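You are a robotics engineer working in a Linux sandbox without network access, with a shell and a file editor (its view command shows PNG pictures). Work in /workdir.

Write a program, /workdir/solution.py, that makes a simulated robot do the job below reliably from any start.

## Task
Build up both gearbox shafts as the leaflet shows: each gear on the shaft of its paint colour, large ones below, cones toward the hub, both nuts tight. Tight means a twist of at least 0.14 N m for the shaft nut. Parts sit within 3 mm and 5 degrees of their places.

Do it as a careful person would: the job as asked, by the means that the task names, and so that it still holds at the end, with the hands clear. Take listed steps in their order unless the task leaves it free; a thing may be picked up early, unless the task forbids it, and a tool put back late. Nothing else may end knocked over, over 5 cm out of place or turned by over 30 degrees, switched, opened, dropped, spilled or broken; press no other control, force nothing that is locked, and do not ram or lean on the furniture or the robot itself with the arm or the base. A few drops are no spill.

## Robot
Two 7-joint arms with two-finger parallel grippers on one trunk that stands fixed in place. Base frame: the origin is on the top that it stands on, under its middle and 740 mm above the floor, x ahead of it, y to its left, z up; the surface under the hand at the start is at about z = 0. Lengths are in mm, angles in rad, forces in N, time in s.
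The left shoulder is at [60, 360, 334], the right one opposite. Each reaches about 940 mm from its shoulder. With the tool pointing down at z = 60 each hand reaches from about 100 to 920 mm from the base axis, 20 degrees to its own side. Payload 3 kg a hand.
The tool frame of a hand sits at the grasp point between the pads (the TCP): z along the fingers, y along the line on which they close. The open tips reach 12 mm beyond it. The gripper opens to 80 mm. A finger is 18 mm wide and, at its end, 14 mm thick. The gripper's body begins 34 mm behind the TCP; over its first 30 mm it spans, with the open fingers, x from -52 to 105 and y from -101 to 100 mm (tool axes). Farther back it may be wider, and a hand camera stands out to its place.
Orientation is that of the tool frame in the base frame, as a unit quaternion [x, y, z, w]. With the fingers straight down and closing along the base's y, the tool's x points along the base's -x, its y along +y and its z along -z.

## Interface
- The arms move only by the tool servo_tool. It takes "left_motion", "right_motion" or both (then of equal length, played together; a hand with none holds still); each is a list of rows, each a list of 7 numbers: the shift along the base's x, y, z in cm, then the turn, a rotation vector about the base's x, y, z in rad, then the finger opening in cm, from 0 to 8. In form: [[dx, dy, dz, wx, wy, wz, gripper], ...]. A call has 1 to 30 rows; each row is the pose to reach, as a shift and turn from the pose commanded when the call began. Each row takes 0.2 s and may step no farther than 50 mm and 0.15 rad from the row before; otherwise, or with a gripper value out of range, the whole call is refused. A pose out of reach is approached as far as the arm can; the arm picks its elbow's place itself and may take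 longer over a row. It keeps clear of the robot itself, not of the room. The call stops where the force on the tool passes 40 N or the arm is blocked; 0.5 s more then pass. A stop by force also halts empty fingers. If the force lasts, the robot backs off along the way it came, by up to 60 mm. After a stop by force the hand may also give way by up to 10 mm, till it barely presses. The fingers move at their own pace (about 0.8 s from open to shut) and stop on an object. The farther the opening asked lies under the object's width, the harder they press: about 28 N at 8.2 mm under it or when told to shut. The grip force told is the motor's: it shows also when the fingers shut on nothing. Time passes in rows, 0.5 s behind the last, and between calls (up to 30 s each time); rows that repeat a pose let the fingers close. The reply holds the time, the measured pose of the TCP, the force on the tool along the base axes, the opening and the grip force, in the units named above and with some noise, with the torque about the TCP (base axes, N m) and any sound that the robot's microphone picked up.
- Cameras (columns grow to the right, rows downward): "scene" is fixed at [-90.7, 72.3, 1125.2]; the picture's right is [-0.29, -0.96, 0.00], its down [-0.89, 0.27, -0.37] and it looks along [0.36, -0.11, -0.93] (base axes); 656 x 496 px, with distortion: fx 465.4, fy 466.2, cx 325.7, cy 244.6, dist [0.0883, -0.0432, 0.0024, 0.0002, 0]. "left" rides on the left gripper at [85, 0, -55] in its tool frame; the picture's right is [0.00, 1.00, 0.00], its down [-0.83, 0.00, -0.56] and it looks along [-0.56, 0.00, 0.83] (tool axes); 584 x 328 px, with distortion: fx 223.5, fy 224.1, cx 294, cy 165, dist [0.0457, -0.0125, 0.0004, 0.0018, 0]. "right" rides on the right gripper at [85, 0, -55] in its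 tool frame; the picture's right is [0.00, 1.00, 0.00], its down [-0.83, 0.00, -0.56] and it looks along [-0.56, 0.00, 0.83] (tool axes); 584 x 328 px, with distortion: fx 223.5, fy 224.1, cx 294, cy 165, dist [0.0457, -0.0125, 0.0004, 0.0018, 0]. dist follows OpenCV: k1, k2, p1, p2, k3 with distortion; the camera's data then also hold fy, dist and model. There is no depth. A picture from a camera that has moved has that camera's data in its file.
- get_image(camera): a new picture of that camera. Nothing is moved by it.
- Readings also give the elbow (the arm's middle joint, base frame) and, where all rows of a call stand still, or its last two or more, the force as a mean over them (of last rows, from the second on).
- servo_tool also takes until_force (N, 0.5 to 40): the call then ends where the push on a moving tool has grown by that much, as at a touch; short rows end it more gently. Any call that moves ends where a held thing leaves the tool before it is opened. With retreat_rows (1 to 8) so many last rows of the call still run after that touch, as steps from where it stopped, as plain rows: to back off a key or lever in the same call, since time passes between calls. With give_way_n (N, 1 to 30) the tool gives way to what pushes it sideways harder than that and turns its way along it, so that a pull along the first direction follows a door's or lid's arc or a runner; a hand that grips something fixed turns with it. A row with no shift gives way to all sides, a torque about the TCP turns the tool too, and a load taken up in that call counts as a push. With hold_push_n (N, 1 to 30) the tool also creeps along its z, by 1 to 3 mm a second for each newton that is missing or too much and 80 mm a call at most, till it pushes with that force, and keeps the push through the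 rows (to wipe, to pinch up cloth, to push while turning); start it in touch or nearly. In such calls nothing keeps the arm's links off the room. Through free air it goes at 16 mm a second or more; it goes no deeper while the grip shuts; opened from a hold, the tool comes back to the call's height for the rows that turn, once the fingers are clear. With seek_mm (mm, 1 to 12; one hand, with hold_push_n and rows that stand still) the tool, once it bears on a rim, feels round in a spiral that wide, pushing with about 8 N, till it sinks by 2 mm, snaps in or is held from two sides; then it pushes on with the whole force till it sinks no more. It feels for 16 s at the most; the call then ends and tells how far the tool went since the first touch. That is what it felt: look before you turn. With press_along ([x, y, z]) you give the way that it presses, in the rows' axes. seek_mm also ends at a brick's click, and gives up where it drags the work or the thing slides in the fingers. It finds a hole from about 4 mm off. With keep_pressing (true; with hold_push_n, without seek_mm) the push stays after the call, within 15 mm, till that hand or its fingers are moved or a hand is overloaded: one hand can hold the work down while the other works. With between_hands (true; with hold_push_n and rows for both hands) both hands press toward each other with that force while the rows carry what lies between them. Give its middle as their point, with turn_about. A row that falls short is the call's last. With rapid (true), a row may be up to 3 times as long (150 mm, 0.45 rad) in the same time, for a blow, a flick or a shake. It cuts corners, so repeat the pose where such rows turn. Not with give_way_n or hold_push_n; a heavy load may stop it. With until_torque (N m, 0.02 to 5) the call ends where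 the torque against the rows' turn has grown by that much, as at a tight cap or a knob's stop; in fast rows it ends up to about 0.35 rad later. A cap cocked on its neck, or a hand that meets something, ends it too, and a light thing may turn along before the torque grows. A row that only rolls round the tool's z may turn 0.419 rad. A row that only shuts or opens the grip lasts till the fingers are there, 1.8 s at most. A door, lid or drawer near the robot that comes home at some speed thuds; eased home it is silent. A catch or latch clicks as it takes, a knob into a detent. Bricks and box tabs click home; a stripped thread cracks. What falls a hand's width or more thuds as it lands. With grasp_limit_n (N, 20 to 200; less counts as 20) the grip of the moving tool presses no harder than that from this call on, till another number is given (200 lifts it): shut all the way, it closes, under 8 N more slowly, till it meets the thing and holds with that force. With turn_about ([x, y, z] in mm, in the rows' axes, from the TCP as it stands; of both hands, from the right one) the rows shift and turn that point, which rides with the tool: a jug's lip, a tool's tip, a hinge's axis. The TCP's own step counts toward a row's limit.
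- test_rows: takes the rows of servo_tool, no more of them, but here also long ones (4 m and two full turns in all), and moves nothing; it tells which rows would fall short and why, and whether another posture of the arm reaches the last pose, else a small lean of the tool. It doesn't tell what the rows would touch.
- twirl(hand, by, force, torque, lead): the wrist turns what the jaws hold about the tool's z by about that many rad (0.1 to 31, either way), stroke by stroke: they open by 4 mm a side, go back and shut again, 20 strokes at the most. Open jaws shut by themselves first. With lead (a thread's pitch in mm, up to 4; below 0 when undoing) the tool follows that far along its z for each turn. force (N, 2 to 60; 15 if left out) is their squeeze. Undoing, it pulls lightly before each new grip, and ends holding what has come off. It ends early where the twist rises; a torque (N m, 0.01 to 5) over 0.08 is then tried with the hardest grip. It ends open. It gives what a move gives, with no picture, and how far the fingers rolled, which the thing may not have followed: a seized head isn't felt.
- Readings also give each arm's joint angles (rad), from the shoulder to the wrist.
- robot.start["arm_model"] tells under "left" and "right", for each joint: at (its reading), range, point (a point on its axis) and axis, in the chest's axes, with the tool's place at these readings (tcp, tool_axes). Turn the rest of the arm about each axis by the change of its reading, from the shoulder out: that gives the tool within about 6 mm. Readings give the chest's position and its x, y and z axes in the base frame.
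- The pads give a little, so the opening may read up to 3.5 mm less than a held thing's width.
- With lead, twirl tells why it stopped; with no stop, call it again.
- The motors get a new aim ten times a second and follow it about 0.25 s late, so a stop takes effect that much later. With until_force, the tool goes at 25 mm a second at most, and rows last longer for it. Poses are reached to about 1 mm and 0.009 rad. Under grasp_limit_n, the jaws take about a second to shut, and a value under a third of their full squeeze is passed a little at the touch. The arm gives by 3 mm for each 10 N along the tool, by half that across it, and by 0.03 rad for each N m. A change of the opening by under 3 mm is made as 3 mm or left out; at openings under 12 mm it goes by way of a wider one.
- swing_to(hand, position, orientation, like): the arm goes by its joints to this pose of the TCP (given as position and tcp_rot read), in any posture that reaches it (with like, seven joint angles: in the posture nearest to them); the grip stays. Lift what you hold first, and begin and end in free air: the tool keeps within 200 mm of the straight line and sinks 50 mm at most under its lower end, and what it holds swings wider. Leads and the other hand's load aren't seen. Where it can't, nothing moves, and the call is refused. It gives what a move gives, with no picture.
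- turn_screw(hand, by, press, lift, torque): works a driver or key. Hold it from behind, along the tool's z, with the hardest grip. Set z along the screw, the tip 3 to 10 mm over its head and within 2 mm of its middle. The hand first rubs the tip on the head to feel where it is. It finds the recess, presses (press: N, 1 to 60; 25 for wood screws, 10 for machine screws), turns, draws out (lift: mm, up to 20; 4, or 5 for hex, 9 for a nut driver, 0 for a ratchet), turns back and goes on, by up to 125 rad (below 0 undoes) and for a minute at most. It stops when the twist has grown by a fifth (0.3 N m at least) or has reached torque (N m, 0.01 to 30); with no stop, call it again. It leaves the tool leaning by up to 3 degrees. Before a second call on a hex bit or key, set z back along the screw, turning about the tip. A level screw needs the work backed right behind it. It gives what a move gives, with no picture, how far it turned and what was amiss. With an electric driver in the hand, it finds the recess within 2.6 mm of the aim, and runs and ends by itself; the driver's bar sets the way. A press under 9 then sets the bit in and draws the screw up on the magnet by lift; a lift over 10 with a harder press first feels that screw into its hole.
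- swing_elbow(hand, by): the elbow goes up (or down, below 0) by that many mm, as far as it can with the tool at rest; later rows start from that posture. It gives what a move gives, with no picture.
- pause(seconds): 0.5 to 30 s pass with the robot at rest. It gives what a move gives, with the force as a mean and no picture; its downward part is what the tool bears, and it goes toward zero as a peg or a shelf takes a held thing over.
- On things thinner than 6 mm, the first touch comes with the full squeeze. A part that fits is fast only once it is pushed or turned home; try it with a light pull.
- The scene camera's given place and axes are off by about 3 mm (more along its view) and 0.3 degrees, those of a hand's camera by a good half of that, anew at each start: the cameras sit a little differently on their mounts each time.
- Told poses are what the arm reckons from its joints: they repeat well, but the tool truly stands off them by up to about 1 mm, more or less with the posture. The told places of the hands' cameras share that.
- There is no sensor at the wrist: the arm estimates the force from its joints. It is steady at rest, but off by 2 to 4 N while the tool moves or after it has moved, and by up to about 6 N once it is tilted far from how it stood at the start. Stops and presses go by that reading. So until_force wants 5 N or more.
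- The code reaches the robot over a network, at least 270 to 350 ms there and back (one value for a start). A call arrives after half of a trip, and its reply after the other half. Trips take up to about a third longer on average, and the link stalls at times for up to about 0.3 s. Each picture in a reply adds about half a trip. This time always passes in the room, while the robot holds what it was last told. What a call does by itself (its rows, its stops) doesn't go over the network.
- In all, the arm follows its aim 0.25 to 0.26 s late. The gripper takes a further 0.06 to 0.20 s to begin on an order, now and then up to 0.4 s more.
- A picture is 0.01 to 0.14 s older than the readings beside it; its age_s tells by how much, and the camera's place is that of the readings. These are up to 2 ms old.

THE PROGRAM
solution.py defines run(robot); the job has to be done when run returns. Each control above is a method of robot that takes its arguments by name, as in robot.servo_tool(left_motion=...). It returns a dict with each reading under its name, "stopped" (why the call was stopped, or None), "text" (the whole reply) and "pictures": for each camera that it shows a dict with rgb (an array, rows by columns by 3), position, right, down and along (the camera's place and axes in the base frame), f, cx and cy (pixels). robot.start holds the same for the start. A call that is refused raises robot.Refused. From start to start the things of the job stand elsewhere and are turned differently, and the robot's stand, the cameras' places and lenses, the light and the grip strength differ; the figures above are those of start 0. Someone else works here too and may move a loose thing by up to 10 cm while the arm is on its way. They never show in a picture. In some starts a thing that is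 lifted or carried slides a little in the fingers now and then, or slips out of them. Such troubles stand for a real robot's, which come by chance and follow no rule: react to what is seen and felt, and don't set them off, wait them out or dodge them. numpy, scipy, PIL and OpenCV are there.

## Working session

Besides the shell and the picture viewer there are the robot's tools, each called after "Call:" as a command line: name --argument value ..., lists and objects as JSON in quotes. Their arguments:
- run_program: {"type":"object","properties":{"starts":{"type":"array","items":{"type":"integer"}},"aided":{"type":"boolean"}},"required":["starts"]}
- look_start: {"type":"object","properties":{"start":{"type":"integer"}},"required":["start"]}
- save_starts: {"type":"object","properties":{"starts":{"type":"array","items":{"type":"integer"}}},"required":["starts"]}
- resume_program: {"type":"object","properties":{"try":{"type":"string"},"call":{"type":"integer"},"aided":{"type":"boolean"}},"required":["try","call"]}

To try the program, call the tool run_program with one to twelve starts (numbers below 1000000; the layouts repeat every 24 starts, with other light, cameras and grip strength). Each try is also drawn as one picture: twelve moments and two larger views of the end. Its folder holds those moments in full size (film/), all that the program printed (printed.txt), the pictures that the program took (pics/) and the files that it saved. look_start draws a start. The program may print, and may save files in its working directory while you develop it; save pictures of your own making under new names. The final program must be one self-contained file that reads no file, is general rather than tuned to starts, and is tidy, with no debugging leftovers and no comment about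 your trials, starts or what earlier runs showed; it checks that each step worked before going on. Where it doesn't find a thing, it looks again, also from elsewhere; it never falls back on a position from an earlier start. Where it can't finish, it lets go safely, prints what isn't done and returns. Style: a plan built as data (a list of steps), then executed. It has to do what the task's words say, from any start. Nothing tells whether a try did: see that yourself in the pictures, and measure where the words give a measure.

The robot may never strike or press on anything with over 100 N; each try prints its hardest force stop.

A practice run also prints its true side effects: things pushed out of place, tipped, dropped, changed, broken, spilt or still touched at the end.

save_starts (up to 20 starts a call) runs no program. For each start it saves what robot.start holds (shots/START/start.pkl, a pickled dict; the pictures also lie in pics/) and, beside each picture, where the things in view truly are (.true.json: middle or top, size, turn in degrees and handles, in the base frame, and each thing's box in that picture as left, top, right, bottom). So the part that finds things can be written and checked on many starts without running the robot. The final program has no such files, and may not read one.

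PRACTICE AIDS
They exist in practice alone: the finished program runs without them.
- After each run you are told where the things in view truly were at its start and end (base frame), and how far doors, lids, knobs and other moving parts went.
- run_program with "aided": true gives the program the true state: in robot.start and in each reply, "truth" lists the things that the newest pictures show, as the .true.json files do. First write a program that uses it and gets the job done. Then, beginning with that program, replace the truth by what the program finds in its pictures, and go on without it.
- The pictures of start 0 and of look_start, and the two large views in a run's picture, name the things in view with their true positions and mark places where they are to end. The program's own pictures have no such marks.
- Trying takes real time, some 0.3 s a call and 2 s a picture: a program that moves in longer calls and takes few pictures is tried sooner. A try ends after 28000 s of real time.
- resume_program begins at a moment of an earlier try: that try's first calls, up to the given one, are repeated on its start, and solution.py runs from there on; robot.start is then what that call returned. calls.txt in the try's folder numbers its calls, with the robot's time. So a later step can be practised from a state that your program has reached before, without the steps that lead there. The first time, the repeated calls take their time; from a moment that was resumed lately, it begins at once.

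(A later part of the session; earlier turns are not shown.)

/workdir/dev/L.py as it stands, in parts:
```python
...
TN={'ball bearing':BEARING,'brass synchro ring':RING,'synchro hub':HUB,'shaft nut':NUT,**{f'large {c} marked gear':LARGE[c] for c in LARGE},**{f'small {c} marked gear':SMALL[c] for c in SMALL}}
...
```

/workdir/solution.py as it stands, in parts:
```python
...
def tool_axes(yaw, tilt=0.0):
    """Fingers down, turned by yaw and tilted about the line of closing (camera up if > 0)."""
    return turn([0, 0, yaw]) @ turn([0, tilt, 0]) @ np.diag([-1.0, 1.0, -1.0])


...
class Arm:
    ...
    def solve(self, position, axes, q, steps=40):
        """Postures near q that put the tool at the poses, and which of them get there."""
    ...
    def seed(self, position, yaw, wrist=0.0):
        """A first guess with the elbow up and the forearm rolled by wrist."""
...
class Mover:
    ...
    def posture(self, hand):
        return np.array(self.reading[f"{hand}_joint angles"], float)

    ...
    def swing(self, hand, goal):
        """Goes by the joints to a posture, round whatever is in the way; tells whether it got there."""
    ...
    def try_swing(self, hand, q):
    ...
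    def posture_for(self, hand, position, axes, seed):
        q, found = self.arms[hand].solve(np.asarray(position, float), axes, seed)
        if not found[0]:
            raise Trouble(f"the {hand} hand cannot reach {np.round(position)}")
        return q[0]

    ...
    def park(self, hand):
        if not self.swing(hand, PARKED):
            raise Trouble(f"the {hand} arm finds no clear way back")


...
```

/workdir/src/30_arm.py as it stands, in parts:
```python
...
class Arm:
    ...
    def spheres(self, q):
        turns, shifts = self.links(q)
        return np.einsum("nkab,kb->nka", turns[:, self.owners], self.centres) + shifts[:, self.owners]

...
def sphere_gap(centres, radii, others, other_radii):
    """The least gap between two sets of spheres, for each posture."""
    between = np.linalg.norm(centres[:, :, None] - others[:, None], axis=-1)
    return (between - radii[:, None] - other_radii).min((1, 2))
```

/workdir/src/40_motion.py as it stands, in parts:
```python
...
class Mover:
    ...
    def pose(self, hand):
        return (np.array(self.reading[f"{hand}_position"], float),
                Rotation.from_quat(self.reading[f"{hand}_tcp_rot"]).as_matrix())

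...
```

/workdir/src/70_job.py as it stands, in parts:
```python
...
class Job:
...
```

```bash
cd /workdir; awk '/## fit a large blue/{f=1} f' runs/028_start74/log.txt | grep -v 'pic \[\|TROUBLE' | sed 's/swing_to was refused: it found no way there; nothing moved//' | cut -c1-200 | head -24; echo; grep -h '!!' runs/028_start7[5-9]/log.txt | sed 's/swing_to was refused: it found no way there; nothing moved//' | cut -c1-200; grep -c . runs/028_start7*/log.txt; grep -h -B3 -A3 'passed 40\|blocked' runs/028_start77/log.txt | cut -c1-220;  grep -h 'stopped' runs/028_start77/log.txt | cut -c1-220
```

```text
## fit a large blue gear on the blue shaft call 148 30
    149  292.5 swing_ l [577.5 470.6 329.8] [ 0.5  2.4 -0.2] 62.3  
    150  294.9 swing_ l [237.2 816.1 367.8] [ 0.   0.9 -1. ] 62.3  
    151  296.4 servo_ r [ 238.1 -816.1  368.1] [-0.3 -0.7 -0.2] 61.9  
    152  298.7 swing_ r [ 391.2 -698.6  188.8] [-1.6 -1.2 -0.2] 61.9  
      !! swing_to right  [-0.77 -0.02  0.02  2.56 -0.87  0.54 -0.31] [ 0.26  0.18 -0.5   2.87 -2.74 -0.35 -0.65]
    154  301.2 swing_ r [ 441.3 -635.7  170.3] [-1.2 -1.7 -1.9] 61.9  
      !! swing_to right  [-0.74  0.03  0.    2.58 -1.64  0.17 -0.74] [ 0.26  0.18 -0.5   2.87 -2.74 -0.35 -0.65]
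    156  302.7 swing_ l [237.7 815.9 367.7] [-0.2  1.  -1.1] 62.3  
    157  306.3 swing_ r [ 367.4 -674.6  114. ] [-0.9 -0.1 -0.7] 61.9  
      !! swing_to right  [-0.57  0.11 -0.21  2.68  0.11  0.22 -0.37] [-0.03  0.17  0.42  2.88  2.72 -0.34  0.55]
    159  309.9 swing_ r [ 346.7 -491.5   78.5] [ 0.2 -0.7 -1.1] 61.9  
      !! swing_to right  [-0.33  0.09  0.18  2.85  1.68 -0.02 -0.05] [-0.03  0.17  0.42  2.88  2.72 -0.34  0.55]
    161  311.5 swing_ l [237.7 815.8 367.7] [ 0.   1.2 -0.8] 62.3  
    162  315.7 swing_ r [ 445.4 -473.7  107.6] [ 0.2 -0.2 -0.5] 61.9  
      !! swing_to right  [-0.27  0.1  -0.17  2.86 -0.55 -0.16 -0.11] [ 0.04  0.17 -0.37  2.88 -2.72 -0.34 -0.49]
    164  318.7 swing_ r [ 473.  -338.   172.2] [ 0.1 -0.4 -1.2] 61.9  
      !! swing_to right  [-0.33  0.03  0.02  2.69 -1.64 -0.31 -0.38] [ 0.04  0.17 -0.37  2.88 -2.72 -0.34 -0.49]
    166  320.1 swing_ l [237.6 815.9 367.7] [-0.1  1.3 -0.8] 62.3  
      !! swing_to right  [-0.33  0.03  0.02  2.69 -1.64 -0.31 -0.38] [ 0.46  0.2  -0.62  2.86 -2.75 -0.36 -0.81]
    168  322.7 swing_ r [ 224.2 -295.1   68.2] [ 0.3  1.4 -0.9] 61.9  
      !! swing_to right  [ 0.4   0.15 -0.41  2.88 -2.51 -0.25 -0.81] [ 0.46  0.2  -0.62  2.86 -2.75 -0.36 -0.81]
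    170  324.3 swing_ l [237.7 815.9 367.7] [-0.3  1.1 -0.7] 62.3  
    171  328.3 swing_ r [ 454.2 -586.5  239.6] [ 0.3 -0.8 -0.5] 61.9  

      !! swing_to right  [ 0.23  0.19 -0.38  2.47 -1.89  0.18 -0.68] [ 0.29 -0.29  0.    2.3   0.    1.66  0.  ]
      !! swing_to right  [-0.06  0.18 -0.2   2.79 -2.54 -0.19 -0.59] [ 0.79 -0.08  0.    2.64  0.    0.58 -0.  ]
      !! swing_to right  [-0.06  0.18 -0.2   2.79 -2.54 -0.19 -0.59] [ 0.44  0.1  -0.04  2.46 -1.31  0.1  -0.11]
      !! swing_to right  [-0.06  0.18 -0.2   2.79 -2.54 -0.19 -0.59] [ 0.38 -0.06 -0.16  2.83 -1.12 -0.08 -0.5 ]
      !! swing_to right  [-0.06  0.18 -0.2   2.79 -2.54 -0.19 -0.59] [ 0.54 -0.1  -0.13  2.58 -1.25  0.38 -0.75]
      !! swing_to left  [-0.55  0.24  0.37  2.68  2.51 -0.26 -0.62] [ 0.75 -0.11 -0.    2.69  0.    0.56 -0.  ]
      !! swing_to left  [-0.55  0.24  0.37  2.68  2.51 -0.26 -0.62] [ 0.1  -0.05  0.4   2.5   1.4   0.02 -0.78]
      !! swing_to right  [-0.5   0.25 -0.45  2.83 -2.65 -0.33 -0.65] [ 0.79 -0.13  0.    2.79 -0.    0.27  0.  ]
      !! swing_to right  [-0.5   0.25 -0.45  2.83 -2.65 -0.33 -0.65] [ 0.29  0.15 -0.52  2.75 -1.05  0.06 -0.66]
      !! swing_to right  [-0.5   0.25 -0.45  2.83 -2.65 -0.33 -0.65] [ 0.19  0.13 -0.29  2.64 -1.37 -0.08 -0.76]
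      !! swing_to right  [-0.05  0.07 -0.34  2.52 -1.72 -0.21 -0.45] [ 0.79 -0.13  0.    2.79 -0.    0.27  0.  ]
      !! swing_to right  [-0.05  0.07 -0.34  2.52 -1.72 -0.21 -0.45] [ 0.8  -0.13 -0.    2.78  0.18  0.29 -0.41]
      !! swing_to right  [-0.05  0.07 -0.34  2.52 -1.72 -0.21 -0.45] [ 0.4  -0.2   0.02  2.83 -0.47 -0.04 -0.49]
      !! swing_to right  [-0.05  0.07 -0.34  2.52 -1.72 -0.21 -0.45] [ 0.18 -0.08 -0.09  2.38 -0.5   0.17 -0.54]
      !! swing_to left  [-0.41  0.23  0.46  2.65  2.57 -0.32 -0.71] [ 0.74 -0.36 -0.    2.89 -0.    0.61  0.  ]
      !! swing_to left  [-0.41  0.23  0.46  2.65  2.57 -0.32 -0.71] [ 0.37 -0.16  0.29  2.53  1.2   0.12 -0.39]
      !! swing_to left  [-0.41  0.23  0.46  2.65  2.57 -0.32 -0.71] [-0.   -0.02  0.33  2.64  1.16  0.27 -0.43]
      !! swing_to left  [-0.41  0.23  0.46  2.65  2.57 -0.32 -0.71] [ 0.01  0.04  0.14  2.61  1.    0.2  -0.41]
      !! swing_to left  [-0.41  0.23  0.46  2.65  2.57 -0.32 -0.71] [ 0.04  0.03  0.16  2.6   1.28  0.45 -0.03]
      !! swing_to left  [-0.41  0.23  0.46  2.65  2.57 -0.32 -0.71] [ 0.22 -0.15  0.12  2.59  0.99  0.02 -0.16]
      !! swing_to left  [-0.41  0.23  0.46  2.65  2.57 -0.32 -0.71] [ 0.74 -0.36 -0.    2.89 -0.    0.61 -0.25]
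      !! swing_to left  [-0.41  0.23  0.46  2.65  2.57 -0.32 -0.71] [ 0.3  -0.    0.22  2.51  1.35  0.27 -0.34]
      !! swing_to left  [-0.41  0.23  0.46  2.65  2.57 -0.32 -0.71] [-0.1  -0.02  0.12  2.54  1.9   0.19 -0.37]
      !! swing_to left  [-0.41  0.23  0.46  2.65  2.57 -0.32 -0.71] [ 0.39 -0.1   0.43  2.64  0.99  0.09 -0.45]
      !! swing_to left  [ 0.08  0.01  0.28  2.73  1.7  -0.2  -0.51] [ 0.74 -0.36 -0.    2.89 -0.    0.61 -0.25]
      !! swing_to left  [ 0.08  0.01  0.28  2.73  1.7  -0.2  -0.51] [ 0.74 -0.36 -0.    2.89 -0.    0.61  0.25]
      !! swing_to left  [ 0.08  0.01  0.28  2.73  1.7  -0.2  -0.51] [ 0.4  -0.2   0.02  2.66  0.77  0.31 -0.59]
      !! swing_to left  [ 0.08  0.01  0.28  2.73  1.7  -0.2  -0.51] [ 0.54 -0.22 -0.07  2.63  0.74  0.36 -0.37]
      !! swing_to left  [ 0.08  0.01  0.28  2.73  1.7  -0.2  -0.51] [ 0.44 -0.12  0.07  2.77  0.81  0.16 -0.02]
      !! swing_to left  [ 1.62  0.29 -0.14  2.71  1.94 -0.22 -0.46] [ 1.43 -0.33 -0.21  2.56  1.15  0.77 -1.36]
      !! swing_to right  [ 0.38  0.18  0.34  2.75  2.53 -0.24 -0.78] [ 0.65 -0.    0.24  2.16  0.95  0.14  0.25]
      !! swing_to right  [ 0.38  0.18  0.34  2.75  2.53 -0.24 -0.78] [ 0.87 -0.04  0.27  2.51  1.29  0.24 -0.37]
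      !! swing_to left  [ 0.43  0.17 -0.8   2.63 -1.36 -0.19  0.87] [ 0.74 -0.32 -0.    2.9  -0.    0.56  0.  ]
      !! swing_to left  [ 1.46  0.3   0.04  2.39 -0.01  0.24 -0.06] [ 1.48  0.41  0.02  2.38  0.03  0.14 -0.1 ]
      !! swing_to left  [ 1.52  0.21 -0.05  2.4   0.07  0.2  -0.13] [ 1.48  0.41  0.02  2.38  0.03  0.14 -0.1 ]
      !! swing_to left  [ 0.65 -0.02 -0.68  2.8  -1.99 -0.32 -1.16] [ 0.66 -0.33  0.03  2.89  0.39  0.62 -1.88]
      !! swing_to left  [ 0.65 -0.02 -0.68  2.8  -1.99 -0.32 -1.16] [ 0.71 -0.09 -0.39  2.63 -0.72  0.19 -1.36]
      !! swing_to left  [ 0.7  -0.02 -0.64  2.84 -1.58 -0.14 -1.19] [ 0.66 -0.33  0.03  2.89  0.39  0.62 -1.88]
      !! swing_to left  [ 0.7  -0.02 -0.64  2.84 -1.58 -0.14 -1.19] [ 0.98 -0.35 -0.34  2.9   0.18  0.58 -1.73]
      !! swing_to left  [ 0.   -0.01 -0.06  2.54 -1.47 -0.3  -0.69] [ 0.98 -0.04  0.    2.57 -0.    0.61  0.  ]
      !! swing_to left  [-0.3   0.07 -0.14  2.66 -1.56 -0.19  0.18] [ 0.98 -0.07  0.    2.71 -0.01  0.29  0.01]
      !! swing_to left  [-0.09  0.13 -0.12  2.85 -2.57 -0.16 -0.77] [ 0.6   0.13  0.03  2.35 -0.85  0.5  -0.09]
      !! swing_to left  [-0.09  0.13 -0.12  2.85 -2.57 -0.16 -0.77] [ 0.36 -0.13 -0.07  2.67 -1.13  0.24 -0.61]
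      !! swing_to left  [ 0.09  0.13 -0.08  2.61 -1.7  -0.11 -0.24] [ 0.98 -0.03  0.    2.57  0.    0.59 -0.  ]
      !! swing_to left  [-0.88  0.23  0.3   2.76  2.63 -0.4   0.17] [-0.03 -0.16  0.19  2.6   1.42  0.05 -0.66]
      !! swing_to left  [-0.88  0.23  0.3   2.76  2.63 -0.4   0.17] [-0.43 -0.02  0.17  2.75  1.41  0.21 -0.92]
      !! swing_to right  [ 0.59  0.23  0.35  2.71  2.5  -0.24 -1.06] [ 0.67  0.09  0.33  2.22  1.45  0.22 -0.53]
      !! swing_to right  [ 0.94  0.12  0.47  2.62  1.09 -0.18 -0.28] [ 0.93  0.11  0.    2.39  0.    0.63 -0.  ]
      !! swing_to right  [ 0.95  0.05  0.38  2.51  1.05 -0.13 -0.17] [ 0.93  0.11  0.    2.39  0.    0.63 -0.  ]
      !! swing_to left  [-0.05  0.21 -0.33  2.7  -2.58 -0.26 -0.66] [ 0.54 -0.31 -0.    2.87 -0.    0.58  0.  ]
      !! swing_to left  [-0.05  0.21 -0.33  2.7  -2.58 -0.26 -0.66] [ 0.1  -0.06 -0.11  2.72 -0.76  0.44 -0.27]
      !! swing_to left  [-0.05  0.21 -0.33  2.7  -2.58 -0.26 -0.66] [ 0.17 -0.1  -0.37  2.59 -0.99  0.18 -0.5 ]
      !! swing_to left  [-0.05  0.21 -0.33  2.7  -2.58 -0.26 -0.66] [ 0.34 -0.09 -0.16  2.81 -0.46  0.24 -0.06]
      !! swing_to left  [-0.05  0.21 -0.33  2.7  -2.58 -0.26 -0.66] [ 0.26  0.06 -0.13  2.66 -1.5  -0.12 -0.77]
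      !! swing_to left  [-0.05  0.21 -0.33  2.7  -2.58 -0.26 -0.66] [ 0.18  0.04 -0.35  2.7  -1.38 -0.06 -0.44]
      !! swing_to left  [-0.05  0.21 -0.33  2.7  -2.58 -0.26 -0.66] [ 0.54 -0.31 -0.    2.87 -0.    0.58 -0.25]
      !! swing_to left  [-0.05  0.21 -0.33  2.7  -2.58 -0.26 -0.66] [ 0.01 -0.22 -0.18  2.66 -1.79  0.08 -0.13]
      !! swing_to left  [-0.05  0.21 -0.33  2.7  -2.58 -0.26 -0.66] [ 0.16 -0.22 -0.17  2.69 -1.38 -0.04 -0.44]
      !! swing_to left  [-0.05  0.21 -0.33  2.7  -2.58 -0.26 -0.66] [ 0.12 -0.23 -0.15  2.8  -1.22  0.12 -0.6 ]
      !! swing_to left  [-0.05  0.21 -0.33  2.7  -2.58 -0.26 -0.66] [ 0.28 -0.08 -0.16  2.66 -1.34 -0.17 -0.39]
      !! swing_to left  [-0.05  0.21 -0.33  2.7  -2.58 -0.26 -0.66] [ 0.32 -0.1  -0.02  2.54 -1.13  0.04 -0.45]
      !! swing_to left  [-0.05  0.21 -0.33  2.7  -2.58 -0.26 -0.66] [ 0.37 -0.1  -0.2   2.66 -0.78  0.05  0.05]
      !! swing_to left  [-0.05  0.21 -0.33  2.7  -2.58 -0.26 -0.66] [ 0.13  0.03 -0.29  2.62 -1.    0.04 -0.55]
      !! swing_to left  [-0.05  0.21 -0.33  2.7  -2.58 -0.26 -0.66] [ 0.09 -0.11 -0.21  2.61 -1.69 -0.08 -0.47]
      !! swing_to left  [-0.05  0.21 -0.33  2.7  -2.58 -0.26 -0.66] [ 0.03 -0.15 -0.2   2.87 -1.41  0.04 -0.01]
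      !! swing_to left  [-0.05  0.21 -0.33  2.7  -2.58 -0.26 -0.66] [ 0.35 -0.05 -0.14  2.72 -1.56  0.15 -0.62]
      !! swing_to left  [-0.05  0.21 -0.33  2.7  -2.58 -0.26 -0.66] [ 0.54 -0.31 -0.    2.87 -0.    0.58 -0.5 ]
      !! swing_to left  [-0.05  0.21 -0.33  2.7  -2.58 -0.26 -0.66] [ 0.28 -0.11 -0.14  2.53 -1.17  0.13 -0.58]
      !! swing_to left  [-0.05  0.21 -0.33  2.7  -2.58 -0.26 -0.66] [ 0.34 -0.19 -0.14  2.51 -1.15 -0.   -0.44]
      !! swing_to left  [-0.05  0.21 -0.33  2.7  -2.58 -0.26 -0.66] [ 0.29 -0.16  0.08  2.59 -0.66  0.3  -0.03]
      !! swing_to left  [-0.05  0.21 -0.33  2.7  -2.58 -0.26 -0.66] [ 0.25 -0.07 -0.14  2.66 -1.28  0.07 -0.64]
      !! swing_to left  [-0.34  0.34 -0.47  2.54 -2.51 -0.34 -0.86] [ 0.54 -0.29  0.    2.87  0.    0.56 -0.  ]
      !! swing_to left  [-0.34  0.34 -0.47  2.54 -2.51 -0.34 -0.86] [-0.07 -0.14 -0.5   2.65 -1.61  0.05 -0.75]
      !! swing_to left  [-0.34  0.34 -0.47  2.54 -2.51 -0.34 -0.86] [ 0.15 -0.05 -0.21  2.86 -1.3  -0.13 -0.43]
      !! swing_to left  [-0.34  0.34 -0.47  2.54 -2.51 -0.34 -0.86] [ 0.31 -0.13 -0.07  2.61 -0.85  0.03 -0.34]
      !! swing_to left  [ 0.08 -0.04 -0.11  2.7  -1.94 -0.26 -0.65] [ 0.54 -0.29  0.    2.87  0.    0.56 -0.  ]
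      !! swing_to left  [ 0.08 -0.04 -0.11  2.7  -1.94 -0.26 -0.65] [ 0.54 -0.29  0.    2.87  0.    0.56 -0.25]
      !! swing_to left  [ 0.08 -0.04 -0.11  2.7  -1.94 -0.26 -0.65] [ 0.23 -0.32 -0.1   2.83 -1.13 -0.04 -0.83]
      !! swing_to left  [ 0.08 -0.04 -0.11  2.7  -1.94 -0.26 -0.65] [ 0.51 -0.17 -0.09  2.81 -0.8   0.32 -0.42]
      !! swing_to left  [ 0.08 -0.04 -0.11  2.7  -1.94 -0.26 -0.65] [ 0.35 -0.17  0.22  2.77 -0.86  0.18 -0.34]
      !! swing_to left  [ 0.08 -0.04 -0.11  2.7  -1.94 -0.26 -0.65] [ 0.46 -0.22  0.09  2.68 -0.45  0.3  -0.25]
      !! swing_to left  [ 0.08 -0.04 -0.11  2.7  -1.94 -0.26 -0.65] [ 0.32 -0.16 -0.07  2.61 -1.31  0.07 -0.56]
      !! swing_to left  [ 0.08 -0.04 -0.11  2.7  -1.94 -0.26 -0.65] [ 0.54 -0.29  0.    2.87  0.    0.56  0.25]
      !! swing_to left  [ 0.08 -0.04 -0.11  2.7  -1.94 -0.26 -0.65] [ 0.14 -0.33  0.14  2.84 -0.72  0.07 -0.04]
      !! swing_to left  [ 0.08 -0.04 -0.11  2.7  -1.94 -0.26 -0.65] [ 0.4  -0.25 -0.    2.51 -1.1   0.13 -0.42]
      !! swing_to left  [ 0.08 -0.04 -0.11  2.7  -1.94 -0.26 -0.65] [ 0.5  -0.23 -0.15  2.77 -1.    0.13 -0.4 ]
      !! swing_to left  [ 0.08 -0.04 -0.11  2.7  -1.94 -0.26 -0.65] [ 0.43 -0.24  0.02  2.71 -1.31 -0.07 -0.16]
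      !! swing_to left  [ 0.08 -0.04 -0.11  2.7  -1.94 -0.26 -0.65] [ 0.16 -0.12 -0.1   2.7  -0.9   0.24 -0.07]
      !! swing_to left  [ 0.08 -0.04 -0.11  2.7  -1.94 -0.26 -0.65] [ 0.54 -0.29 -0.    2.87  0.    0.56 -0.5 ]
      !! swing_to left  [ 0.08 -0.04 -0.11  2.7  -1.94 -0.26 -0.65] [ 0.28 -0.29  0.11  2.68 -0.53  0.53 -0.39]
      !! swing_to left  [ 0.08 -0.04 -0.11  2.7  -1.94 -0.26 -0.65] [ 0.45 -0.09 -0.2   2.56 -0.57  0.22 -0.67]
      !! swing_to left  [ 0.08 -0.04 -0.11  2.7  -1.94 -0.26 -0.65] [ 0.25 -0.16 -0.04  2.59 -1.1  -0.   -0.95]
      !! swing_to left  [ 0.08 -0.04 -0.11  2.7  -1.94 -0.26 -0.65] [ 0.37 -0.19 -0.01  2.57 -0.97  0.15 -1.03]
      !! swing_to left  [ 0.08 -0.04 -0.11  2.7  -1.94 -0.26 -0.65] [ 0.19 -0.3  -0.13  2.68 -1.08  0.23 -0.64]
      !! swing_to left  [ 0.08 -0.04 -0.11  2.7  -1.94 -0.26 -0.65] [ 0.54 -0.29  0.    2.87  0.01  0.56  0.49]
      !! swing_to left  [ 0.08 -0.04 -0.11  2.7  -1.94 -0.26 -0.65] [ 0.34 -0.17  0.1   2.55 -0.85  0.14  0.08]
      !! swing_to left  [ 0.08 -0.04 -0.11  2.7  -1.94 -0.26 -0.65] [ 0.17 -0.24 -0.04  2.74 -0.75  0.35  0.11]
      !! swing_to left  [ 0.08 -0.04 -0.11  2.7  -1.94 -0.26 -0.65] [ 0.35 -0.23 -0.13  2.84 -0.9   0.06  0.05]
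      !! swing_to right  [ 0.06  0.18 -0.24  2.78 -2.51 -0.19 -0.8 ] [ 0.93  0.11 -0.    2.39 -0.    0.63  0.  ]
      !! swing_to right  [ 0.06  0.18 -0.24  2.78 -2.51 -0.19 -0.8 ] [ 0.61  0.11 -0.29  2.18 -1.2   0.44 -0.89]
      !! swing_to right  [ 0.06  0.18 -0.24  2.78 -2.51 -0.19 -0.8 ] [ 0.42  0.27 -0.08  2.39 -1.31  0.17 -0.49]
runs/028_start74/log.txt:226
runs/028_start75/log.txt:430
runs/028_start76/log.txt:446
runs/028_start77/log.txt:428
runs/028_start78/log.txt:453
runs/028_start79/log.txt:522
    132  279.1 servo_ r [159.7  66.   27.9] [-0.6 -0.7  1.1] 45.6 stopped in row 1 (right hand): the force on the tool passed its limit at 40 N (the readings are from after the 
    304  605.3 servo_ r [359.1  28.9 149.2] [-1.5 -0.7 -0.1] 25.8 stopped in row 1 (right hand): the force on the tool changed by as much as was asked; the commanded pose now l 
    319  691.8 servo_ r [ 360.5 -109.9  151.9] [-1.  -0.5 -0.8] 23.6 stopped in row 1 (right hand): the force on the tool changed by as much as was asked; the commanded pose now l 
```

```bash
cd /workdir; python - <<'E'
import json,numpy as np
L=json.load(open('dev/layouts.json'))
print(str(L['2'])[:600])
E
ls runs | awk -F_ '{print $1}' | uniq | tr '\n' ' '; cat dev/w1.py
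```

```text
[{'name': 'ball bearing', 'centre': [288.0, 110.0, 7.0], 'size': [50.0, 50.0, 14.0], 'yaw': 113.0, 'tilt': 0, 'foot_top_z': [0.0, 14.0], 'box': [353, 302, 377, 326]}, {'name': 'large yellow marked gear', 'centre': [474.0, 184.0, 14.0], 'size': [84.0, 84.0, 27.0], 'yaw': 81.0, 'tilt': 0, 'foot_top_z': [0.0, 27.0], 'box': [247, 288, 289, 326]}, {'name': 'synchro hub', 'centre': [495.0, 51.0, 11.0], 'size': [60.0, 60.0, 22.0], 'yaw': 92.0, 'tilt': 0, 'foot_top_z': [0.0, 22.0], 'box': [277, 245, 305, 272]}, {'name': 'brass synchro ring', 'centre': [174.0, 272.0, 4.0], 'size': [48.0, 48.0, 8.0], 'y
002 004 005 006 007 008 009 010 011 012 013 014 015 016 017 018 019 020 021 022 023 024 025 026 027 028 from L import *
st=pickle.load(open('shots/0/start.pkl','rb'))
job=Job(NS(start=st)); job.room.shafts={'yellow':Shaft('yellow',np.array([360.,80,0])),'blue':Shaft('blue',np.array([360.,-60,0]))}
job.room.leaflet=np.array([590.,-20,0])
for t in json.load(open('dev/layouts.json'))['0']:
    if t['name'] in TN: job.room.loose.append(Part(TN[t['name']],np.array([*t['centre'][:2],0.])))
for p in job.room.loose:
    t=time.time(); W=job.grips(p); print(p.kind.name,p.place,len(W),round(time.time()-t,2))
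    for h in HANDS:
        w=max([w for w in W if w.hand==h],key=lambda w:w.merit,default=None)
        if w: print('    ',w.hand,round(w.merit),w.start,job.mover.margin(h,w.start[None],60,p,PARKED))
```

```bash
cd /workdir; cat > dev/w2.py <<'E'
from L import *
st=pickle.load(open('shots/2/start.pkl','rb'))
job=Job(NS(start=st)); m=job.mover
print(m.arms['left'].low,m.arms['left'].high,m.arms['left'].foot)
L=json.load(open('dev/layouts.json')); D=[]
for s,T in L.items():
    for t in T:
        if t['name'] in TN:
            c=np.array(t['centre'][:2]); d=min(np.linalg.norm(c-[60,360]),np.linalg.norm(c-[60,-360]))
            if d<260: D.append((round(d),s,t['name'][-9:],int(c[0]),int(c[1])))
print(len(D),sorted(D))
E
python dev/w2.py; grep -n 'test_rows' -r dev/*.py | head -3; sed -n '/13[0-4]  /p' runs/028_start77/log.txt | head; grep -B8 'force on the tool passed' runs/028_start77/log.txt | cut -c1-200
```

```text
[-2.86 -1.73 -2.86  0.1  -2.86 -0.58 -3.65] [2.86 1.73 2.86 3.04 2.86 3.12 2.08] [ 59.9 360.1   0. ]
83 [(120, '20', 'chro ring', 180, 355), (129, '0', 'chro ring', 142, -260), (129, '2', 'rked gear', 189, -353), (135, '19', 'chro ring', 167, 278), (135, '9', 'l bearing', 126, -242), (136, '21', 'chro ring', 182, -420), (142, '3', 'chro ring', 172, -448), (143, '17', 'chro ring', 202, -348), (144, '14', 'chro ring', 189, 297), (144, '15', 'nchro hub', 161, -258), (144, '2', 'chro ring', 174, 272), (144, '6', 'l bearing', 184, 286), (145, '4', 'rked gear', 103, 222), (147, '0', 'rked gear', 155, 248), (150, '8', 'nchro hub', 154, -243), (152, '23', 'chro ring', 211, 340), (159, '21', 'l bearing', 188, 265), (159, '22', 'rked gear', 213, -405), (160, '18', 'chro ring', 159, 234), (171, '4', 'rked gear', 94, -192), (175, '18', 'rked gear', 222, -294), (178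, '1', 'nchro hub', 235, -328), (178, '11', 'chro ring', 224, 291), (179, '23', 'l bearing', 195, -242), (180, '2', 'chro ring', 174, -499), (180, '7', 'rked gear', 161, 509), (180, '8', 'rked gear', 149, 517), (181, '6', 'chro ring', 166, 507), (186, '12', 'chro ring', 163, -515), (189, '2', 'chro ring', 107, 177), (192, '12', 'l bearing', 221, -255), (194, '13', 'nchro hub', 206, -233), (198, '1', 'l bearing', 258, 352), (199, '21', 'nchro hub', 233, -261), (200, '12', 'nchro hub', 260, 353), (201, '0', 'rked gear', 239, -451), (202, '13', 'shaft nut', 225, 243), (202, '3', 'shaft nut', 253, -299), (203, '8', 'l bearing', 261, 388), (204, '19', 'l bearing', 132, 169), (206, '11', 'nchro hub', 204, -213), (206, '6', 'shaft nut', 265, 343), (208, '14', 'nchro hub', 244, -263), (209, '9', 'chro ring', 266, -325), (211, '19', 'rked gear', 256, 438), (211, '22', 'l bearing', 166, -543), (212, '17', 'l bearing', 248, -261), (212, '8', 'nchro hub', 196, 197), (214, '10', 'nchro hub', 264, 295), (216, '10', 'chro ring', 196, 192), (218, '21', 'chro ring', 265, 287), (222, '15', 'chro ring', 205, -528), (222, '3', 'shaft nut', 174, 170), (224, '1', 'rked gear', 213, -197), (225, '11', 'chro ring', 284, 377), (227, '14', 'chro ring', 281, 307), (227, '14', 'rked gear', 247, 489), (227, '16', 'l bearing', 282, 312), (227, '5', 'chro ring', 180, -167), (229, '6', 'nchro hub', 269, 453), (230, '7', 'chro ring', 289, -339), (231, '2', 'l bearing', 217, -191), (233, '11', 'l bearing', 265, -470), (234, '19', 'chro ring', 119, -134), (236, '23', 'nchro hub', 154, -143), (237, '4', 'nchro hub', 272, -255), (239, '20', 'l bearing', 216, 179), (240, '22', 'chro ring', 74, 120), (240, '9', 'chro ring', 299, 377), (245, '2', 'nchro hub', 304, -339), (248, '0', 'chro ring', 268, 225), (248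, '15', 'chro ring', 153, 130), (249, '7', 'chro ring', 252, -201), (251, '13', 'rked gear', 152, -127), (252, '23', 'chro ring', 267, -217), (252, '7', 'nchro hub', 309, 397), (253, '17', 'chro ring', 255, -521), (255, '15', 'rked gear', 315, 368), (256, '1', 'nchro hub', 300, 271), (257, '15', 'l bearing', 305, -284), (258, '22', 'l bearing', 153, -119), (260, '23', 'l bearing', 272, 210), (260, '3', 'chro ring', 297, 466)]
dev/e3.py:23:        t=robot.test_rows(right_motion=[[-.5,0,-2.8,0,0,0,8],[-1,0,-5.6,0,0,0,8]])
    130  276.1 servo_ r [159.7  66.1  28.2] [-1.3  1.1  0.2] 61.6  
    131  278.1 servo_ r [159.6  66.   28.1] [-0.9  1.1  0. ] 45.6  
    132  279.1 servo_ r [159.7  66.   27.9] [-0.6 -0.7  1.1] 45.6 stopped in row 1 (right hand): the force on the tool passed its limit at 40 N (the readings are from after the 
    133  280.3 swing_ l [237.7 816.7 368.8] [ 1.1 -0.4  1.9] 29.6  
    134  282.1 swing_ r [372.7 198.4 289.8] [-0.8  1.  -8.3] 45.6  
    128  272.1 swing_ r [159.8  75.4  76.1] [ 0.4 -0.1  1.2] 61.6  
   way 250 right 20 yaw 75 tilt 15 [1.34 0.3  0.   2.39 0.01 0.69 0.02] 
    129 pic [ 85.66   0.83 -56.16]
   found 2 [('shaft nut', 280, 24, 0.84), ('llow gear', 158, 62, 0.81)]
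   loc shaft nut 0.9 [280.9   23.59   0.  ] [('shaft nut', [280.0, 24.0, 7.0], 0, [0.0, 13.0])]
   loc large yellow gear 0.88 [158.32  63.29   0.  ] [('rked gear', [158.0, 63.0, 14.0], 0, [0.0, 27.0])]
    130  276.1 servo_ r [159.7  66.1  28.2] [-1.3  1.1  0.2] 61.6  
    131  278.1 servo_ r [159.6  66.   28.1] [-0.9  1.1  0. ] 45.6  
    132  279.1 servo_ r [159.7  66.   27.9] [-0.6 -0.7  1.1] 45.6 stopped in row 1 (right hand): the force on the tool passed its limit at 40 N (the readings are from after the 
```

Call:
save_starts --starts '[74,75,76,77,78,79]'

```text
shots/74: start.pkl, pics/000_scene.true.json, pics/000_right.true.json, pics/000_left.true.json
shots/75: start.pkl, pics/000_scene.true.json, pics/000_right.true.json, pics/000_left.true.json
shots/76: start.pkl, pics/000_scene.true.json, pics/000_right.true.json, pics/000_left.true.json
shots/77: start.pkl, pics/000_scene.true.json, pics/000_right.true.json, pics/000_left.true.json
shots/78: start.pkl, pics/000_scene.true.json, pics/000_right.true.json, pics/000_left.true.json
shots/79: start.pkl, pics/000_scene.true.json, pics/000_right.true.json, pics/000_left.true.json
```

```bash
cd /workdir; sed -n '128,136p' runs/028_start77/calls.txt | cut -c1-400; grep -n -A8 'force on the tool passed' runs/028_start77/log.txt | cut -c1-220; ls runs/028_start77 | grep -v '^p[0-9]' | tr '\n' ' '; cat dev/e3.py | head -40
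```

```text
128 272.1 s swing_to
129 272.5 s get_image
130 276.1 s servo_tool
131 278.1 s servo_tool
132 279.1 s servo_tool
133 280.3 s swing_to
134 282.1 s swing_to
135 283.7 s swing_to
136 284.1 s get_image
159:    132  279.1 servo_ r [159.7  66.   27.9] [-0.6 -0.7  1.1] 45.6 stopped in row 1 (right hand): the force on the tool passed its limit at 40 N (the readings are from after the 
160-    133  280.3 swing_ l [237.7 816.7 368.8] [ 1.1 -0.4  1.9] 29.6  
161-    134  282.1 swing_ r [372.7 198.4 289.8] [-0.8  1.  -8.3] 45.6  
162-    135  283.7 swing_ r [361.8  32.1 186.5] [-1.1  0.7 -5.3] 45.6  
163-   way 13 right 41 yaw 52 tilt 15 [ 0.92  0.19 -0.    2.19 -0.    1.03  0.  ] 
164-    136 pic [ 85.04   0.7  -54.61]
165-   fit large yellow gear [ 0.52  0.18 -0.95 -0.01  0.24] 0.88 [357.38  26.18 158.04] [('rked gear', [359.0, 29.0, 171.0], 14, [144.0, 198.0]), ('l bearing', [360.0, 30.0, 47.0], 0, [40.0, 54.0])]
166-    137  285.9 servo_ r [360.6  30.2 172.2] [-0.7 -0.1 -4.1] 45.6  
167-    138  289.4 servo_ r [360.8  30.1 106.8] [ 0.1  1.8 -6.3] 45.6  
calls.txt film film.png log.txt pics printed.txt s000.pkl s024.pkl s045.pkl s068.pkl s096.pkl s124.pkl s141.pkl s160.pkl s176.pkl s192.pkl s209.pkl s225.pkl s242.pkl s256.pkl s271.pkl s289.pkl s308.pkl solution.py def run(robot):
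    np.set_printoptions(precision=2,suppress=True,linewidth=150)
    x=X(robot); A=Arm(robot.start,'right'); L=Arm(robot.start,'left')
    def swing(a,q,label=''):
        p,R=a.fk(q); t0=x.last['t']
        try:
            r=x.call('swing_to',hand=a.hand,position=p[0].tolist(),orientation=Rot.from_matrix(R[0]).as_quat().tolist(),like=list(map(float,q)))
        except robot.Refused as e:
            print(label,'REFUSED',np.array(q),e); return None
        print(label,'q',np.array(q),'dq',np.array(r[a.hand+'_joint angles'])-q,'dp',np.array(r[a.hand+'_position'])-p[0],'dt',round(r['t']-t0,1),r['stopped'],[k for k in r if k not in robot.start])
        return r
    r=swing(L,[-1.2,-0.2,0,2.2,0,1.14,0],'park'); print(r['text'])
    swing(A,[0,-0.2,0,2.2,0,1.14,0])
    first=True
    for rr in (200,160,140,120):
      for yaw in (np.pi,2.2,1.57,0.8,0):
        p=np.array([60+rr+10,-360,70.]); R=Rz(yaw)@DOWN
        seeds=np.array([[0,0.3,0,2.8,s*2.6,0,q7] for s in(1,-1) for q7 in (-3,-2,-1,0,1,2)])
        q,ok=A.ik(p,R,seeds,60,0.5); m=A.margin(q)+ok-np.abs(q[:,0])*0.1; i=np.argmax(m)
        if not ok[i]: print(rr,yaw,'no ik'); continue
        r=swing(A,q[i],f'r{rr} yaw{yaw:.1f}')
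        if r is None: continue
        t=robot.test_rows(right_motion=[[-.5,0,-2.8,0,0,0,8],[-1,0,-5.6,0,0,0,8]])
        print('   ',{k:v for k,v in t.items() if k!='truth'} if first else t['text'][:400]); first=False
        if yaw==np.pi: x.pic('scene',f'r{rr}')
```

```bash
cd /workdir; cat > dev/w3.py <<'E'
from L import *
import re
st=pickle.load(open('shots/74/start.pkl','rb'))
job=Job(NS(start=st)); m=job.mover
out=[]
for f in sorted(glob.glob(sys.argv[1]+'/log.txt')):
  for l in open(f):
    if '!!' in l:
        h=l.split()[2]; a,b=[np.array(x.split(),float) for x in re.findall(r'\[([^\]]*)\]',l)[-2:]]
        arm=m.arms[h]; sh=np.linspace(0,1,40); q=a+sh[:,None]*(b-a); p,R=arm.pose(q); tilt=np.degrees(np.arccos(np.minimum(1,-R[:,2,2])))
        c=arm.spheres(q); end,near=arm.owners>=5,arm.owners<=2
        g=sphere_gap(c[:,end],arm.radii[end],c[:,near],arm.radii[near])
        line=p[0]+sh[:,None]*(p[-1]-p[0])
        out.append(f"{f[-10:-8]} {h[0]} {p[0].round()} {p[-1].round()} tilt {tilt[0]:.0f} {tilt.max():.0f} {tilt[-1]:.0f} gap {g[0]:.0f} {g.min():.0f} {g[-1]:.0f} dev {np.linalg.norm(p-line,axis=1).max():.0f} sink {min(p[0,2],p[-1,2])-p[:,2].min():.0f} q5 {a[4]} {b[4]}")
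print('\n'.join(out[:45]+out[45::6]))
E
python dev/w3.py 'runs/028_*'
```

```text
74 r [ 287. -100.  153.] [ 360. -159.  175.] tilt 22 28 0 gap 114 98 98 dev 88 sink 0 q5 -2.09 -0.0
74 r [ 287. -100.  153.] [392. -17. 214.] tilt 22 34 34 gap 114 114 125 dev 10 sink 0 q5 -2.09 -1.45
74 r [ 287. -100.  153.] [ 510. -166.  270.] tilt 22 38 37 gap 114 114 130 dev 48 sink 0 q5 -2.09 -1.11
74 r [ 287. -100.  153.] [ 472. -118.  214.] tilt 22 31 29 gap 114 113 126 dev 39 sink 0 q5 -2.09 -0.98
74 r [ 287. -100.  153.] [ 408. -106.  229.] tilt 22 31 24 gap 114 107 114 dev 58 sink 0 q5 -2.09 -0.68
74 r [ 287. -100.  153.] [ 360. -159.  175.] tilt 22 28 0 gap 114 98 98 dev 88 sink 0 q5 -2.09 -0.0
74 r [ 287. -100.  153.] [415. -13. 331.] tilt 22 45 45 gap 114 110 118 dev 28 sink 0 q5 -2.09 -0.92
74 r [ 287. -100.  153.] [ 433. -182.  195.] tilt 22 29 19 gap 114 102 104 dev 58 sink 0 q5 -2.09 -0.64
74 r [ 389. -699.  187.] [ 200. -354.   77.] tilt 27 29 12 gap 135 57 57 dev 135 sink 8 q5 -0.87 -2.74
74 r [ 439. -636.  167.] [ 200. -354.   77.] tilt 32 32 12 gap 130 57 57 dev 87 sink 4 q5 -1.64 -2.74
74 r [ 367. -677.  114.] [ 200. -351.   77.] tilt 8 14 12 gap 119 54 54 dev 103 sink 6 q5 0.11 2.72
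74 r [ 344. -491.   77.] [ 200. -351.   77.] tilt 12 12 12 gap 96 54 54 dev 17 sink 7 q5 1.68 2.72
74 r [ 447. -477.  108.] [ 200. -358.   77.] tilt 19 19 13 gap 94 52 52 dev 83 sink 1 q5 -0.55 -2.72
74 r [ 471. -338.  171.] [ 200. -358.   77.] tilt 29 29 13 gap 112 52 52 dev 30 sink 0 q5 -1.64 -2.72
74 r [ 471. -338.  171.] [ 200. -351.   77.] tilt 29 29 12 gap 112 54 54 dev 45 sink 0 q5 -1.64 -2.75
74 r [ 228. -296.   69.] [ 200. -351.   77.] tilt 7 12 12 gap 73 54 54 dev 2 sink 0 q5 -2.51 -2.75
74 r [ 457. -585.  241.] [ 202. -353.   77.] tilt 42 42 12 gap 89 59 59 dev 109 sink 0 q5 -0.36 2.74
74 r [ 302. -665.  202.] [ 202. -353.   77.] tilt 34 34 12 gap 95 59 59 dev 36 sink 0 q5 1.41 2.74
75 r [ 542. -397.  128.] [ 389. -262.  348.] tilt 34 44 30 gap 145 145 165 dev 132 sink 0 q5 -1.89 0.0
75 r [ 284. -355.   62.] [359. -58. 173.] tilt 4 21 0 gap 105 101 125 dev 123 sink 0 q5 -2.54 0.0
75 r [ 284. -355.   62.] [520. -96. 194.] tilt 4 32 32 gap 105 105 147 dev 48 sink 0 q5 -2.54 -1.31
75 r [ 284. -355.   62.] [ 424. -181.  158.] tilt 4 24 24 gap 105 82 93 dev 21 sink 0 q5 -2.54 -1.12
75 r [ 284. -355.   62.] [ 508. -159.  227.] tilt 4 36 36 gap 105 105 132 dev 57 sink 0 q5 -2.54 -1.25
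75 l [299. 466.  65.] [360.  81. 169.] tilt 4 22 0 gap 85 85 118 dev 155 sink 0 q5 2.51 0.0
75 l [299. 466.  65.] [556. 185. 258.] tilt 4 39 39 gap 85 85 142 dev 85 sink 0 q5 2.51 1.4
75 r [ 182. -455.   64.] [357. -61. 172.] tilt 12 17 12 gap 68 68 105 dev 164 sink 1 q5 -2.65 -0.0
75 r [ 182. -455.   64.] [ 454. -402.   87.] tilt 12 15 15 gap 68 67 108 dev 37 sink 6 q5 -2.65 -1.05
75 r [ 182. -455.   64.] [ 499. -308.  129.] tilt 12 23 23 gap 68 68 121 dev 50 sink 2 q5 -2.65 -1.37
75 r [ 530. -418.  191.] [357. -61. 172.] tilt 32 33 12 gap 139 105 105 dev 90 sink 0 q5 -1.72 -0.0
75 r [ 530. -418.  191.] [357. -60. 173.] tilt 32 33 12 gap 139 106 106 dev 95 sink 0 q5 -1.72 0.18
75 r [ 530. -418.  191.] [ 456. -136.  230.] tilt 32 34 31 gap 139 99 99 dev 47 sink 0 q5 -1.72 -0.47
75 r [ 530. -418.  191.] [ 647. -282.  349.] tilt 32 41 40 gap 139 139 156 dev 34 sink 0 q5 -1.72 -0.5
76 l [322. 404.  77.] [313. 129. 185.] tilt 4 24 0 gap 92 91 91 dev 142 sink 0 q5 2.57 -0.0
76 l [322. 404.  77.] [512.  87. 301.] tilt 4 41 41 gap 92 92 138 dev 100 sink 0 q5 2.57 1.2
76 l [322. 404.  77.] [505. 238. 172.] tilt 4 28 27 gap 92 92 124 dev 66 sink 0 q5 2.57 1.16
76 l [322. 404.  77.] [535. 326. 164.] tilt 4 25 24 gap 92 92 128 dev 58 sink 0 q5 2.57 1.0
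76 l [322. 404.  77.] [508. 258. 156.] tilt 4 32 32 gap 92 92 129 dev 66 sink 0 q5 2.57 1.28
76 l [322. 404.  77.] [569. 256. 290.] tilt 4 40 40 gap 92 92 131 dev 77 sink 0 q5 2.57 0.99
76 l [322. 404.  77.] [313. 129. 185.] tilt 4 24 0 gap 92 91 91 dev 142 sink 0 q5 2.57 -0.0
76 l [322. 404.  77.] [519. 130. 212.] tilt 4 36 36 gap 92 92 141 dev 82 sink 0 q5 2.57 1.35
76 l [322. 404.  77.] [543. 396. 200.] tilt 4 40 40 gap 92 92 137 dev 32 sink 0 q5 2.57 1.9
76 l [322. 404.  77.] [439.  47. 230.] tilt 4 31 31 gap 92 92 125 dev 106 sink 0 q5 2.57 0.99
76 l [450. 348. 151.] [313. 129. 185.] tilt 24 26 0 gap 100 91 91 dev 86 sink 0 q5 1.7 -0.0
76 l [450. 348. 151.] [313. 129. 185.] tilt 24 26 0 gap 100 91 91 dev 86 sink 0 q5 1.7 -0.0
76 l [450. 348. 151.] [502. 179. 249.] tilt 24 30 29 gap 100 100 122 dev 31 sink 0 q5 1.7 0.77
76 l [450. 348. 151.] [494. 145. 267.] tilt 24 32 30 gap 100 100 126 dev 37 sink 0 q5 1.7 0.74
76 l [  97. -182.  118.] [  99. -180.   75.] tilt 12 12 12 gap 155 155 156 dev 1 sink 0 q5 -0.01 0.03
78 l [546. 244. 251.] [309. -11. 179.] tilt 40 40 0 gap 137 133 133 dev 87 sink 0 q5 -1.47 -0.0
79 l [174. 511.  77.] [436. 505. 133.] tilt 13 24 24 gap 71 71 102 dev 65 sink 2 q5 2.63 1.41
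79 l [308. 397.  70.] [562. 415. 241.] tilt 4 32 32 gap 117 117 131 dev 47 sink 0 q5 -2.58 -0.99
79 l [308. 397.  70.] [516. 266. 265.] tilt 4 39 39 gap 117 117 118 dev 33 sink 0 q5 -2.58 -1.38
79 l [308. 397.  70.] [522. 308. 233.] tilt 4 37 37 gap 117 117 128 dev 24 sink 0 q5 -2.58 -1.69
79 l [308. 397.  70.] [526. 166. 264.] tilt 4 31 29 gap 117 117 131 dev 74 sink 0 q5 -2.58 -0.66
79 l [422. 241. 171.] [362. 179. 172.] tilt 26 29 0 gap 117 94 94 dev 74 sink 0 q5 -1.94 0.0
79 l [422. 241. 171.] [517. 169. 265.] tilt 26 39 39 gap 117 117 128 dev 13 sink 0 q5 -1.94 -1.31
79 l [422. 241. 171.] [513. 302. 201.] tilt 26 30 25 gap 117 117 117 dev 27 sink 0 q5 -1.94 -0.9
79 l [422. 241. 171.] [533. 293. 291.] tilt 26 38 38 gap 117 117 119 dev 25 sink 0 q5 -1.94 -1.08
79 r [ 291. -338.   63.] [ 658. -170.  301.] tilt 4 46 46 gap 106 106 177 dev 75 sink 0 q5 -2.51 -1.2
```

```bash
cd /workdir; cat > dev/x1.py <<'E'

def run(robot):
    np.set_printoptions(precision=2,suppress=True,linewidth=170)
    job=Job(robot); m=job.mover; job.room.leaflet=np.array([650.,-100,0])
    m.park('right'); arm=m.arms['left']; idle=m.arms['right']
    def gaps(q):
        c=arm.spheres(q[None]); far=arm.owners>=3; o=idle.spheres(m.posture('right'))
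        d=np.linalg.norm(c[0][:,None]-o[0][None],axis=-1)-arm.radii[:,None]-idle.radii
        i,j=np.unravel_index(d.argmin(),d.shape); return round(d.min()),arm.owners[i],idle.owners[j]
    for place in ([235,-328],[189,-353],[172,-448]):
        stage=np.array([380,place[1]+30,230.]); q0=m.posture_for('left',stage,tool_axes(-1.2),arm.seed(stage,-1.2))
        print('stage',m.swing('left',q0))
        for tilt,yaw in [(0,y) for y in (0,-45,-90,-135,180,135)]+[(20,180),(-20,0),(20,-135),(20,-90)]:
            axes=tool_axes(np.radians(yaw),np.radians(tilt)); p=np.array([*place,75.])-50*axes[:,2]*[1,1,0]
            q,ok=arm.solve(p,axes,arm.seed(p,np.radians(yaw)))
            if not ok[0]: print(place,yaw,tilt,'no ik'); continue
            p0,a0=m.pose('left'); row=[*((p-p0)/10).tolist(),*Rotation.from_matrix(axes@a0.T).as_rotvec().tolist(),6]
            t=robot.test_rows(left_motion=[row]); g=gaps(q[0])
            r=m.try_swing('left',q[0]) if g[0]>10 else None
            print(place,yaw,tilt,g,r,q[0],'|',t['text'][:230].replace('\n',' '))
            if r: m.try_swing('left',q0)
E
cat src/*.py dev/x1.py > solution.py
```

```text
(no output)
```

Call:
run_program --starts '[74]'

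```text
start 74: the program crashed; ended at 17 s after 22 calls; force stops 0; side effects: none; picture: runs/030_start74/film.png
truly, at the start (base frame, mm): ball bearing middle [288.0, 110.0, 7.0], turned 113.0 degrees; large yellow marked gear middle [474.0, 184.0, 14.0], turned 81.0 degrees; synchro hub middle [495.0, 51.0, 11.0], turned 92.0 degrees; brass synchro ring middle [174.0, 272.0, 4.0], turned -149.0 degrees; small yellow marked gear middle [498.0, -157.0, 14.0], turned 26.0 degrees; ball bearing middle [217.0, -191.0, 7.0], turned 18.0 degrees; large blue marked gear middle [189.0, -353.0, 14.0], turned 121.0 degrees; brass synchro ring middle [188.0, -32.0, 4.0], turned 53.0 degrees; synchro hub middle [304.0, -339.0, 11.0], turned -159.0 degrees; brass synchro ring middle [174.0, -499.0, 4.0], turned 105.0 degrees; small blue marked gear middle [612.0, 221.0, 14.0], turned -93.0 degrees; shaft nut middle [336.0, 383.0, 7.0], turned 37.0 degrees; shaft nut middle [430.0, -276.0, 7.0], turned -70.0 degrees; leaflet middle [696.0, -101.0, 133.0], turned -89.0 degrees
truly, at the end (base frame, mm): ball bearing middle [288.0, 110.0, 7.0], turned 113.0 degrees; large yellow marked gear middle [474.0, 184.0, 14.0], turned 81.0 degrees; synchro hub middle [495.0, 51.0, 11.0], turned 92.0 degrees; small yellow marked gear middle [498.0, -157.0, 14.0], turned 26.0 degrees; ball bearing middle [217.0, -191.0, 7.0], turned 18.0 degrees; large blue marked gear middle [189.0, -353.0, 14.0], turned 121.0 degrees; synchro hub middle [304.0, -339.0, 11.0], turned -159.0 degrees; brass synchro ring middle [174.0, -499.0, 4.0], turned 105.0 degrees; small blue marked gear middle [612.0, 221.0, 14.0], turned -93.0 degrees; leaflet middle [696.0, -101.0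, 133.0], turned -89.0 degrees
one [ 1.39  0.87 -0.    1.43 -0.    0.85 -0.18] | left hand would fall short: row 1 (row 1: the arm would meet the other arm; short by 124.0 mm and 0.175 rad; no clear posture reaches the last pose from here)
[189, -353] -135 0 (-35, np.int64(6), np.int64(2)) None [ 1.39  0.87 -0.    1.43 -0.    0.85 -0.96] | left hand would fall short: row 1 (row 1: the arm would meet the other arm; short by 124.0 mm and 0.576 rad; no clear posture reaches the last pose from here)
[189, -353] 180 0 (-35, np.int64(6), np.int64(2)) None [ 1.39  0.87 -0.    1.43 -0.    0.85 -1.75] | left hand would fall short: row 1 (row 1: the arm would meet the other arm; short by 121.0 mm and 0.942 rad; no clear posture reaches the last pose from here)
[189, -353] 135 0 (-35, np.int64(6), np.int64(2)) None [ 1.39  0.87 -0.    1.43 -0.    0.85 -2.54] | left hand would fall short: row 1 (row 1: the arm would meet the other arm; short by 117.0 mm and 1.292 rad; no clear posture reaches the last pose from here)
[189, -353] 180 20 (-52, np.int64(6), np.int64(2)) None [ 1.56  0.86 -0.11  1.47 -0.36  0.82 -1.4 ] | left hand would fall short: row 1 (row 1: the arm would meet the other arm; short by 179.0 mm and 1.344 rad; no clear posture reaches the last pose from here)
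[189, -353] 0 -20 (-72, np.int64(7), np.int64(0)) None [ 1.58  0.86 -0.14  1.47 -0.34  0.81  1.73] | left hand would fall short: row 1 (row 1: the arm would meet the other arm; short by 145.0 mm and 0.698 rad; no clear posture reaches the last pose from here)
[189, -353] -135 20 (-66, np.int64(6), np.int64(2)) None [ 1.51  1.09 -0.06  1.   -0.23  1.29 -0.79] | left hand would fall short: row 1 (row 1: the arm would meet the other arm; short by 182.0 mm and 0.855 rad; no clear posture reaches the last pose from here)
[189, -353] -90 20 no ik
Traceback (most recent call last):
  File "solution.py", line 1240, in run
    stage=np.array([380,place[1]+30,230.]); q0=m.posture_for('left',stage,tool_axes(-1.2),arm.seed(stage,-1.2))
                                               ~~~~~~~~~~~~~^^^^^^^^^^^^^^^^^^^^^^^^^^^^^^^^^^^^^^^^^^^^^^^^^^^
  File "solution.py", line 505, in posture_for
    raise Trouble(f"the {hand} hand cannot reach {np.round(position)}")
<run_path>.Trouble: the left hand cannot reach [ 380. -418.  230.]
```

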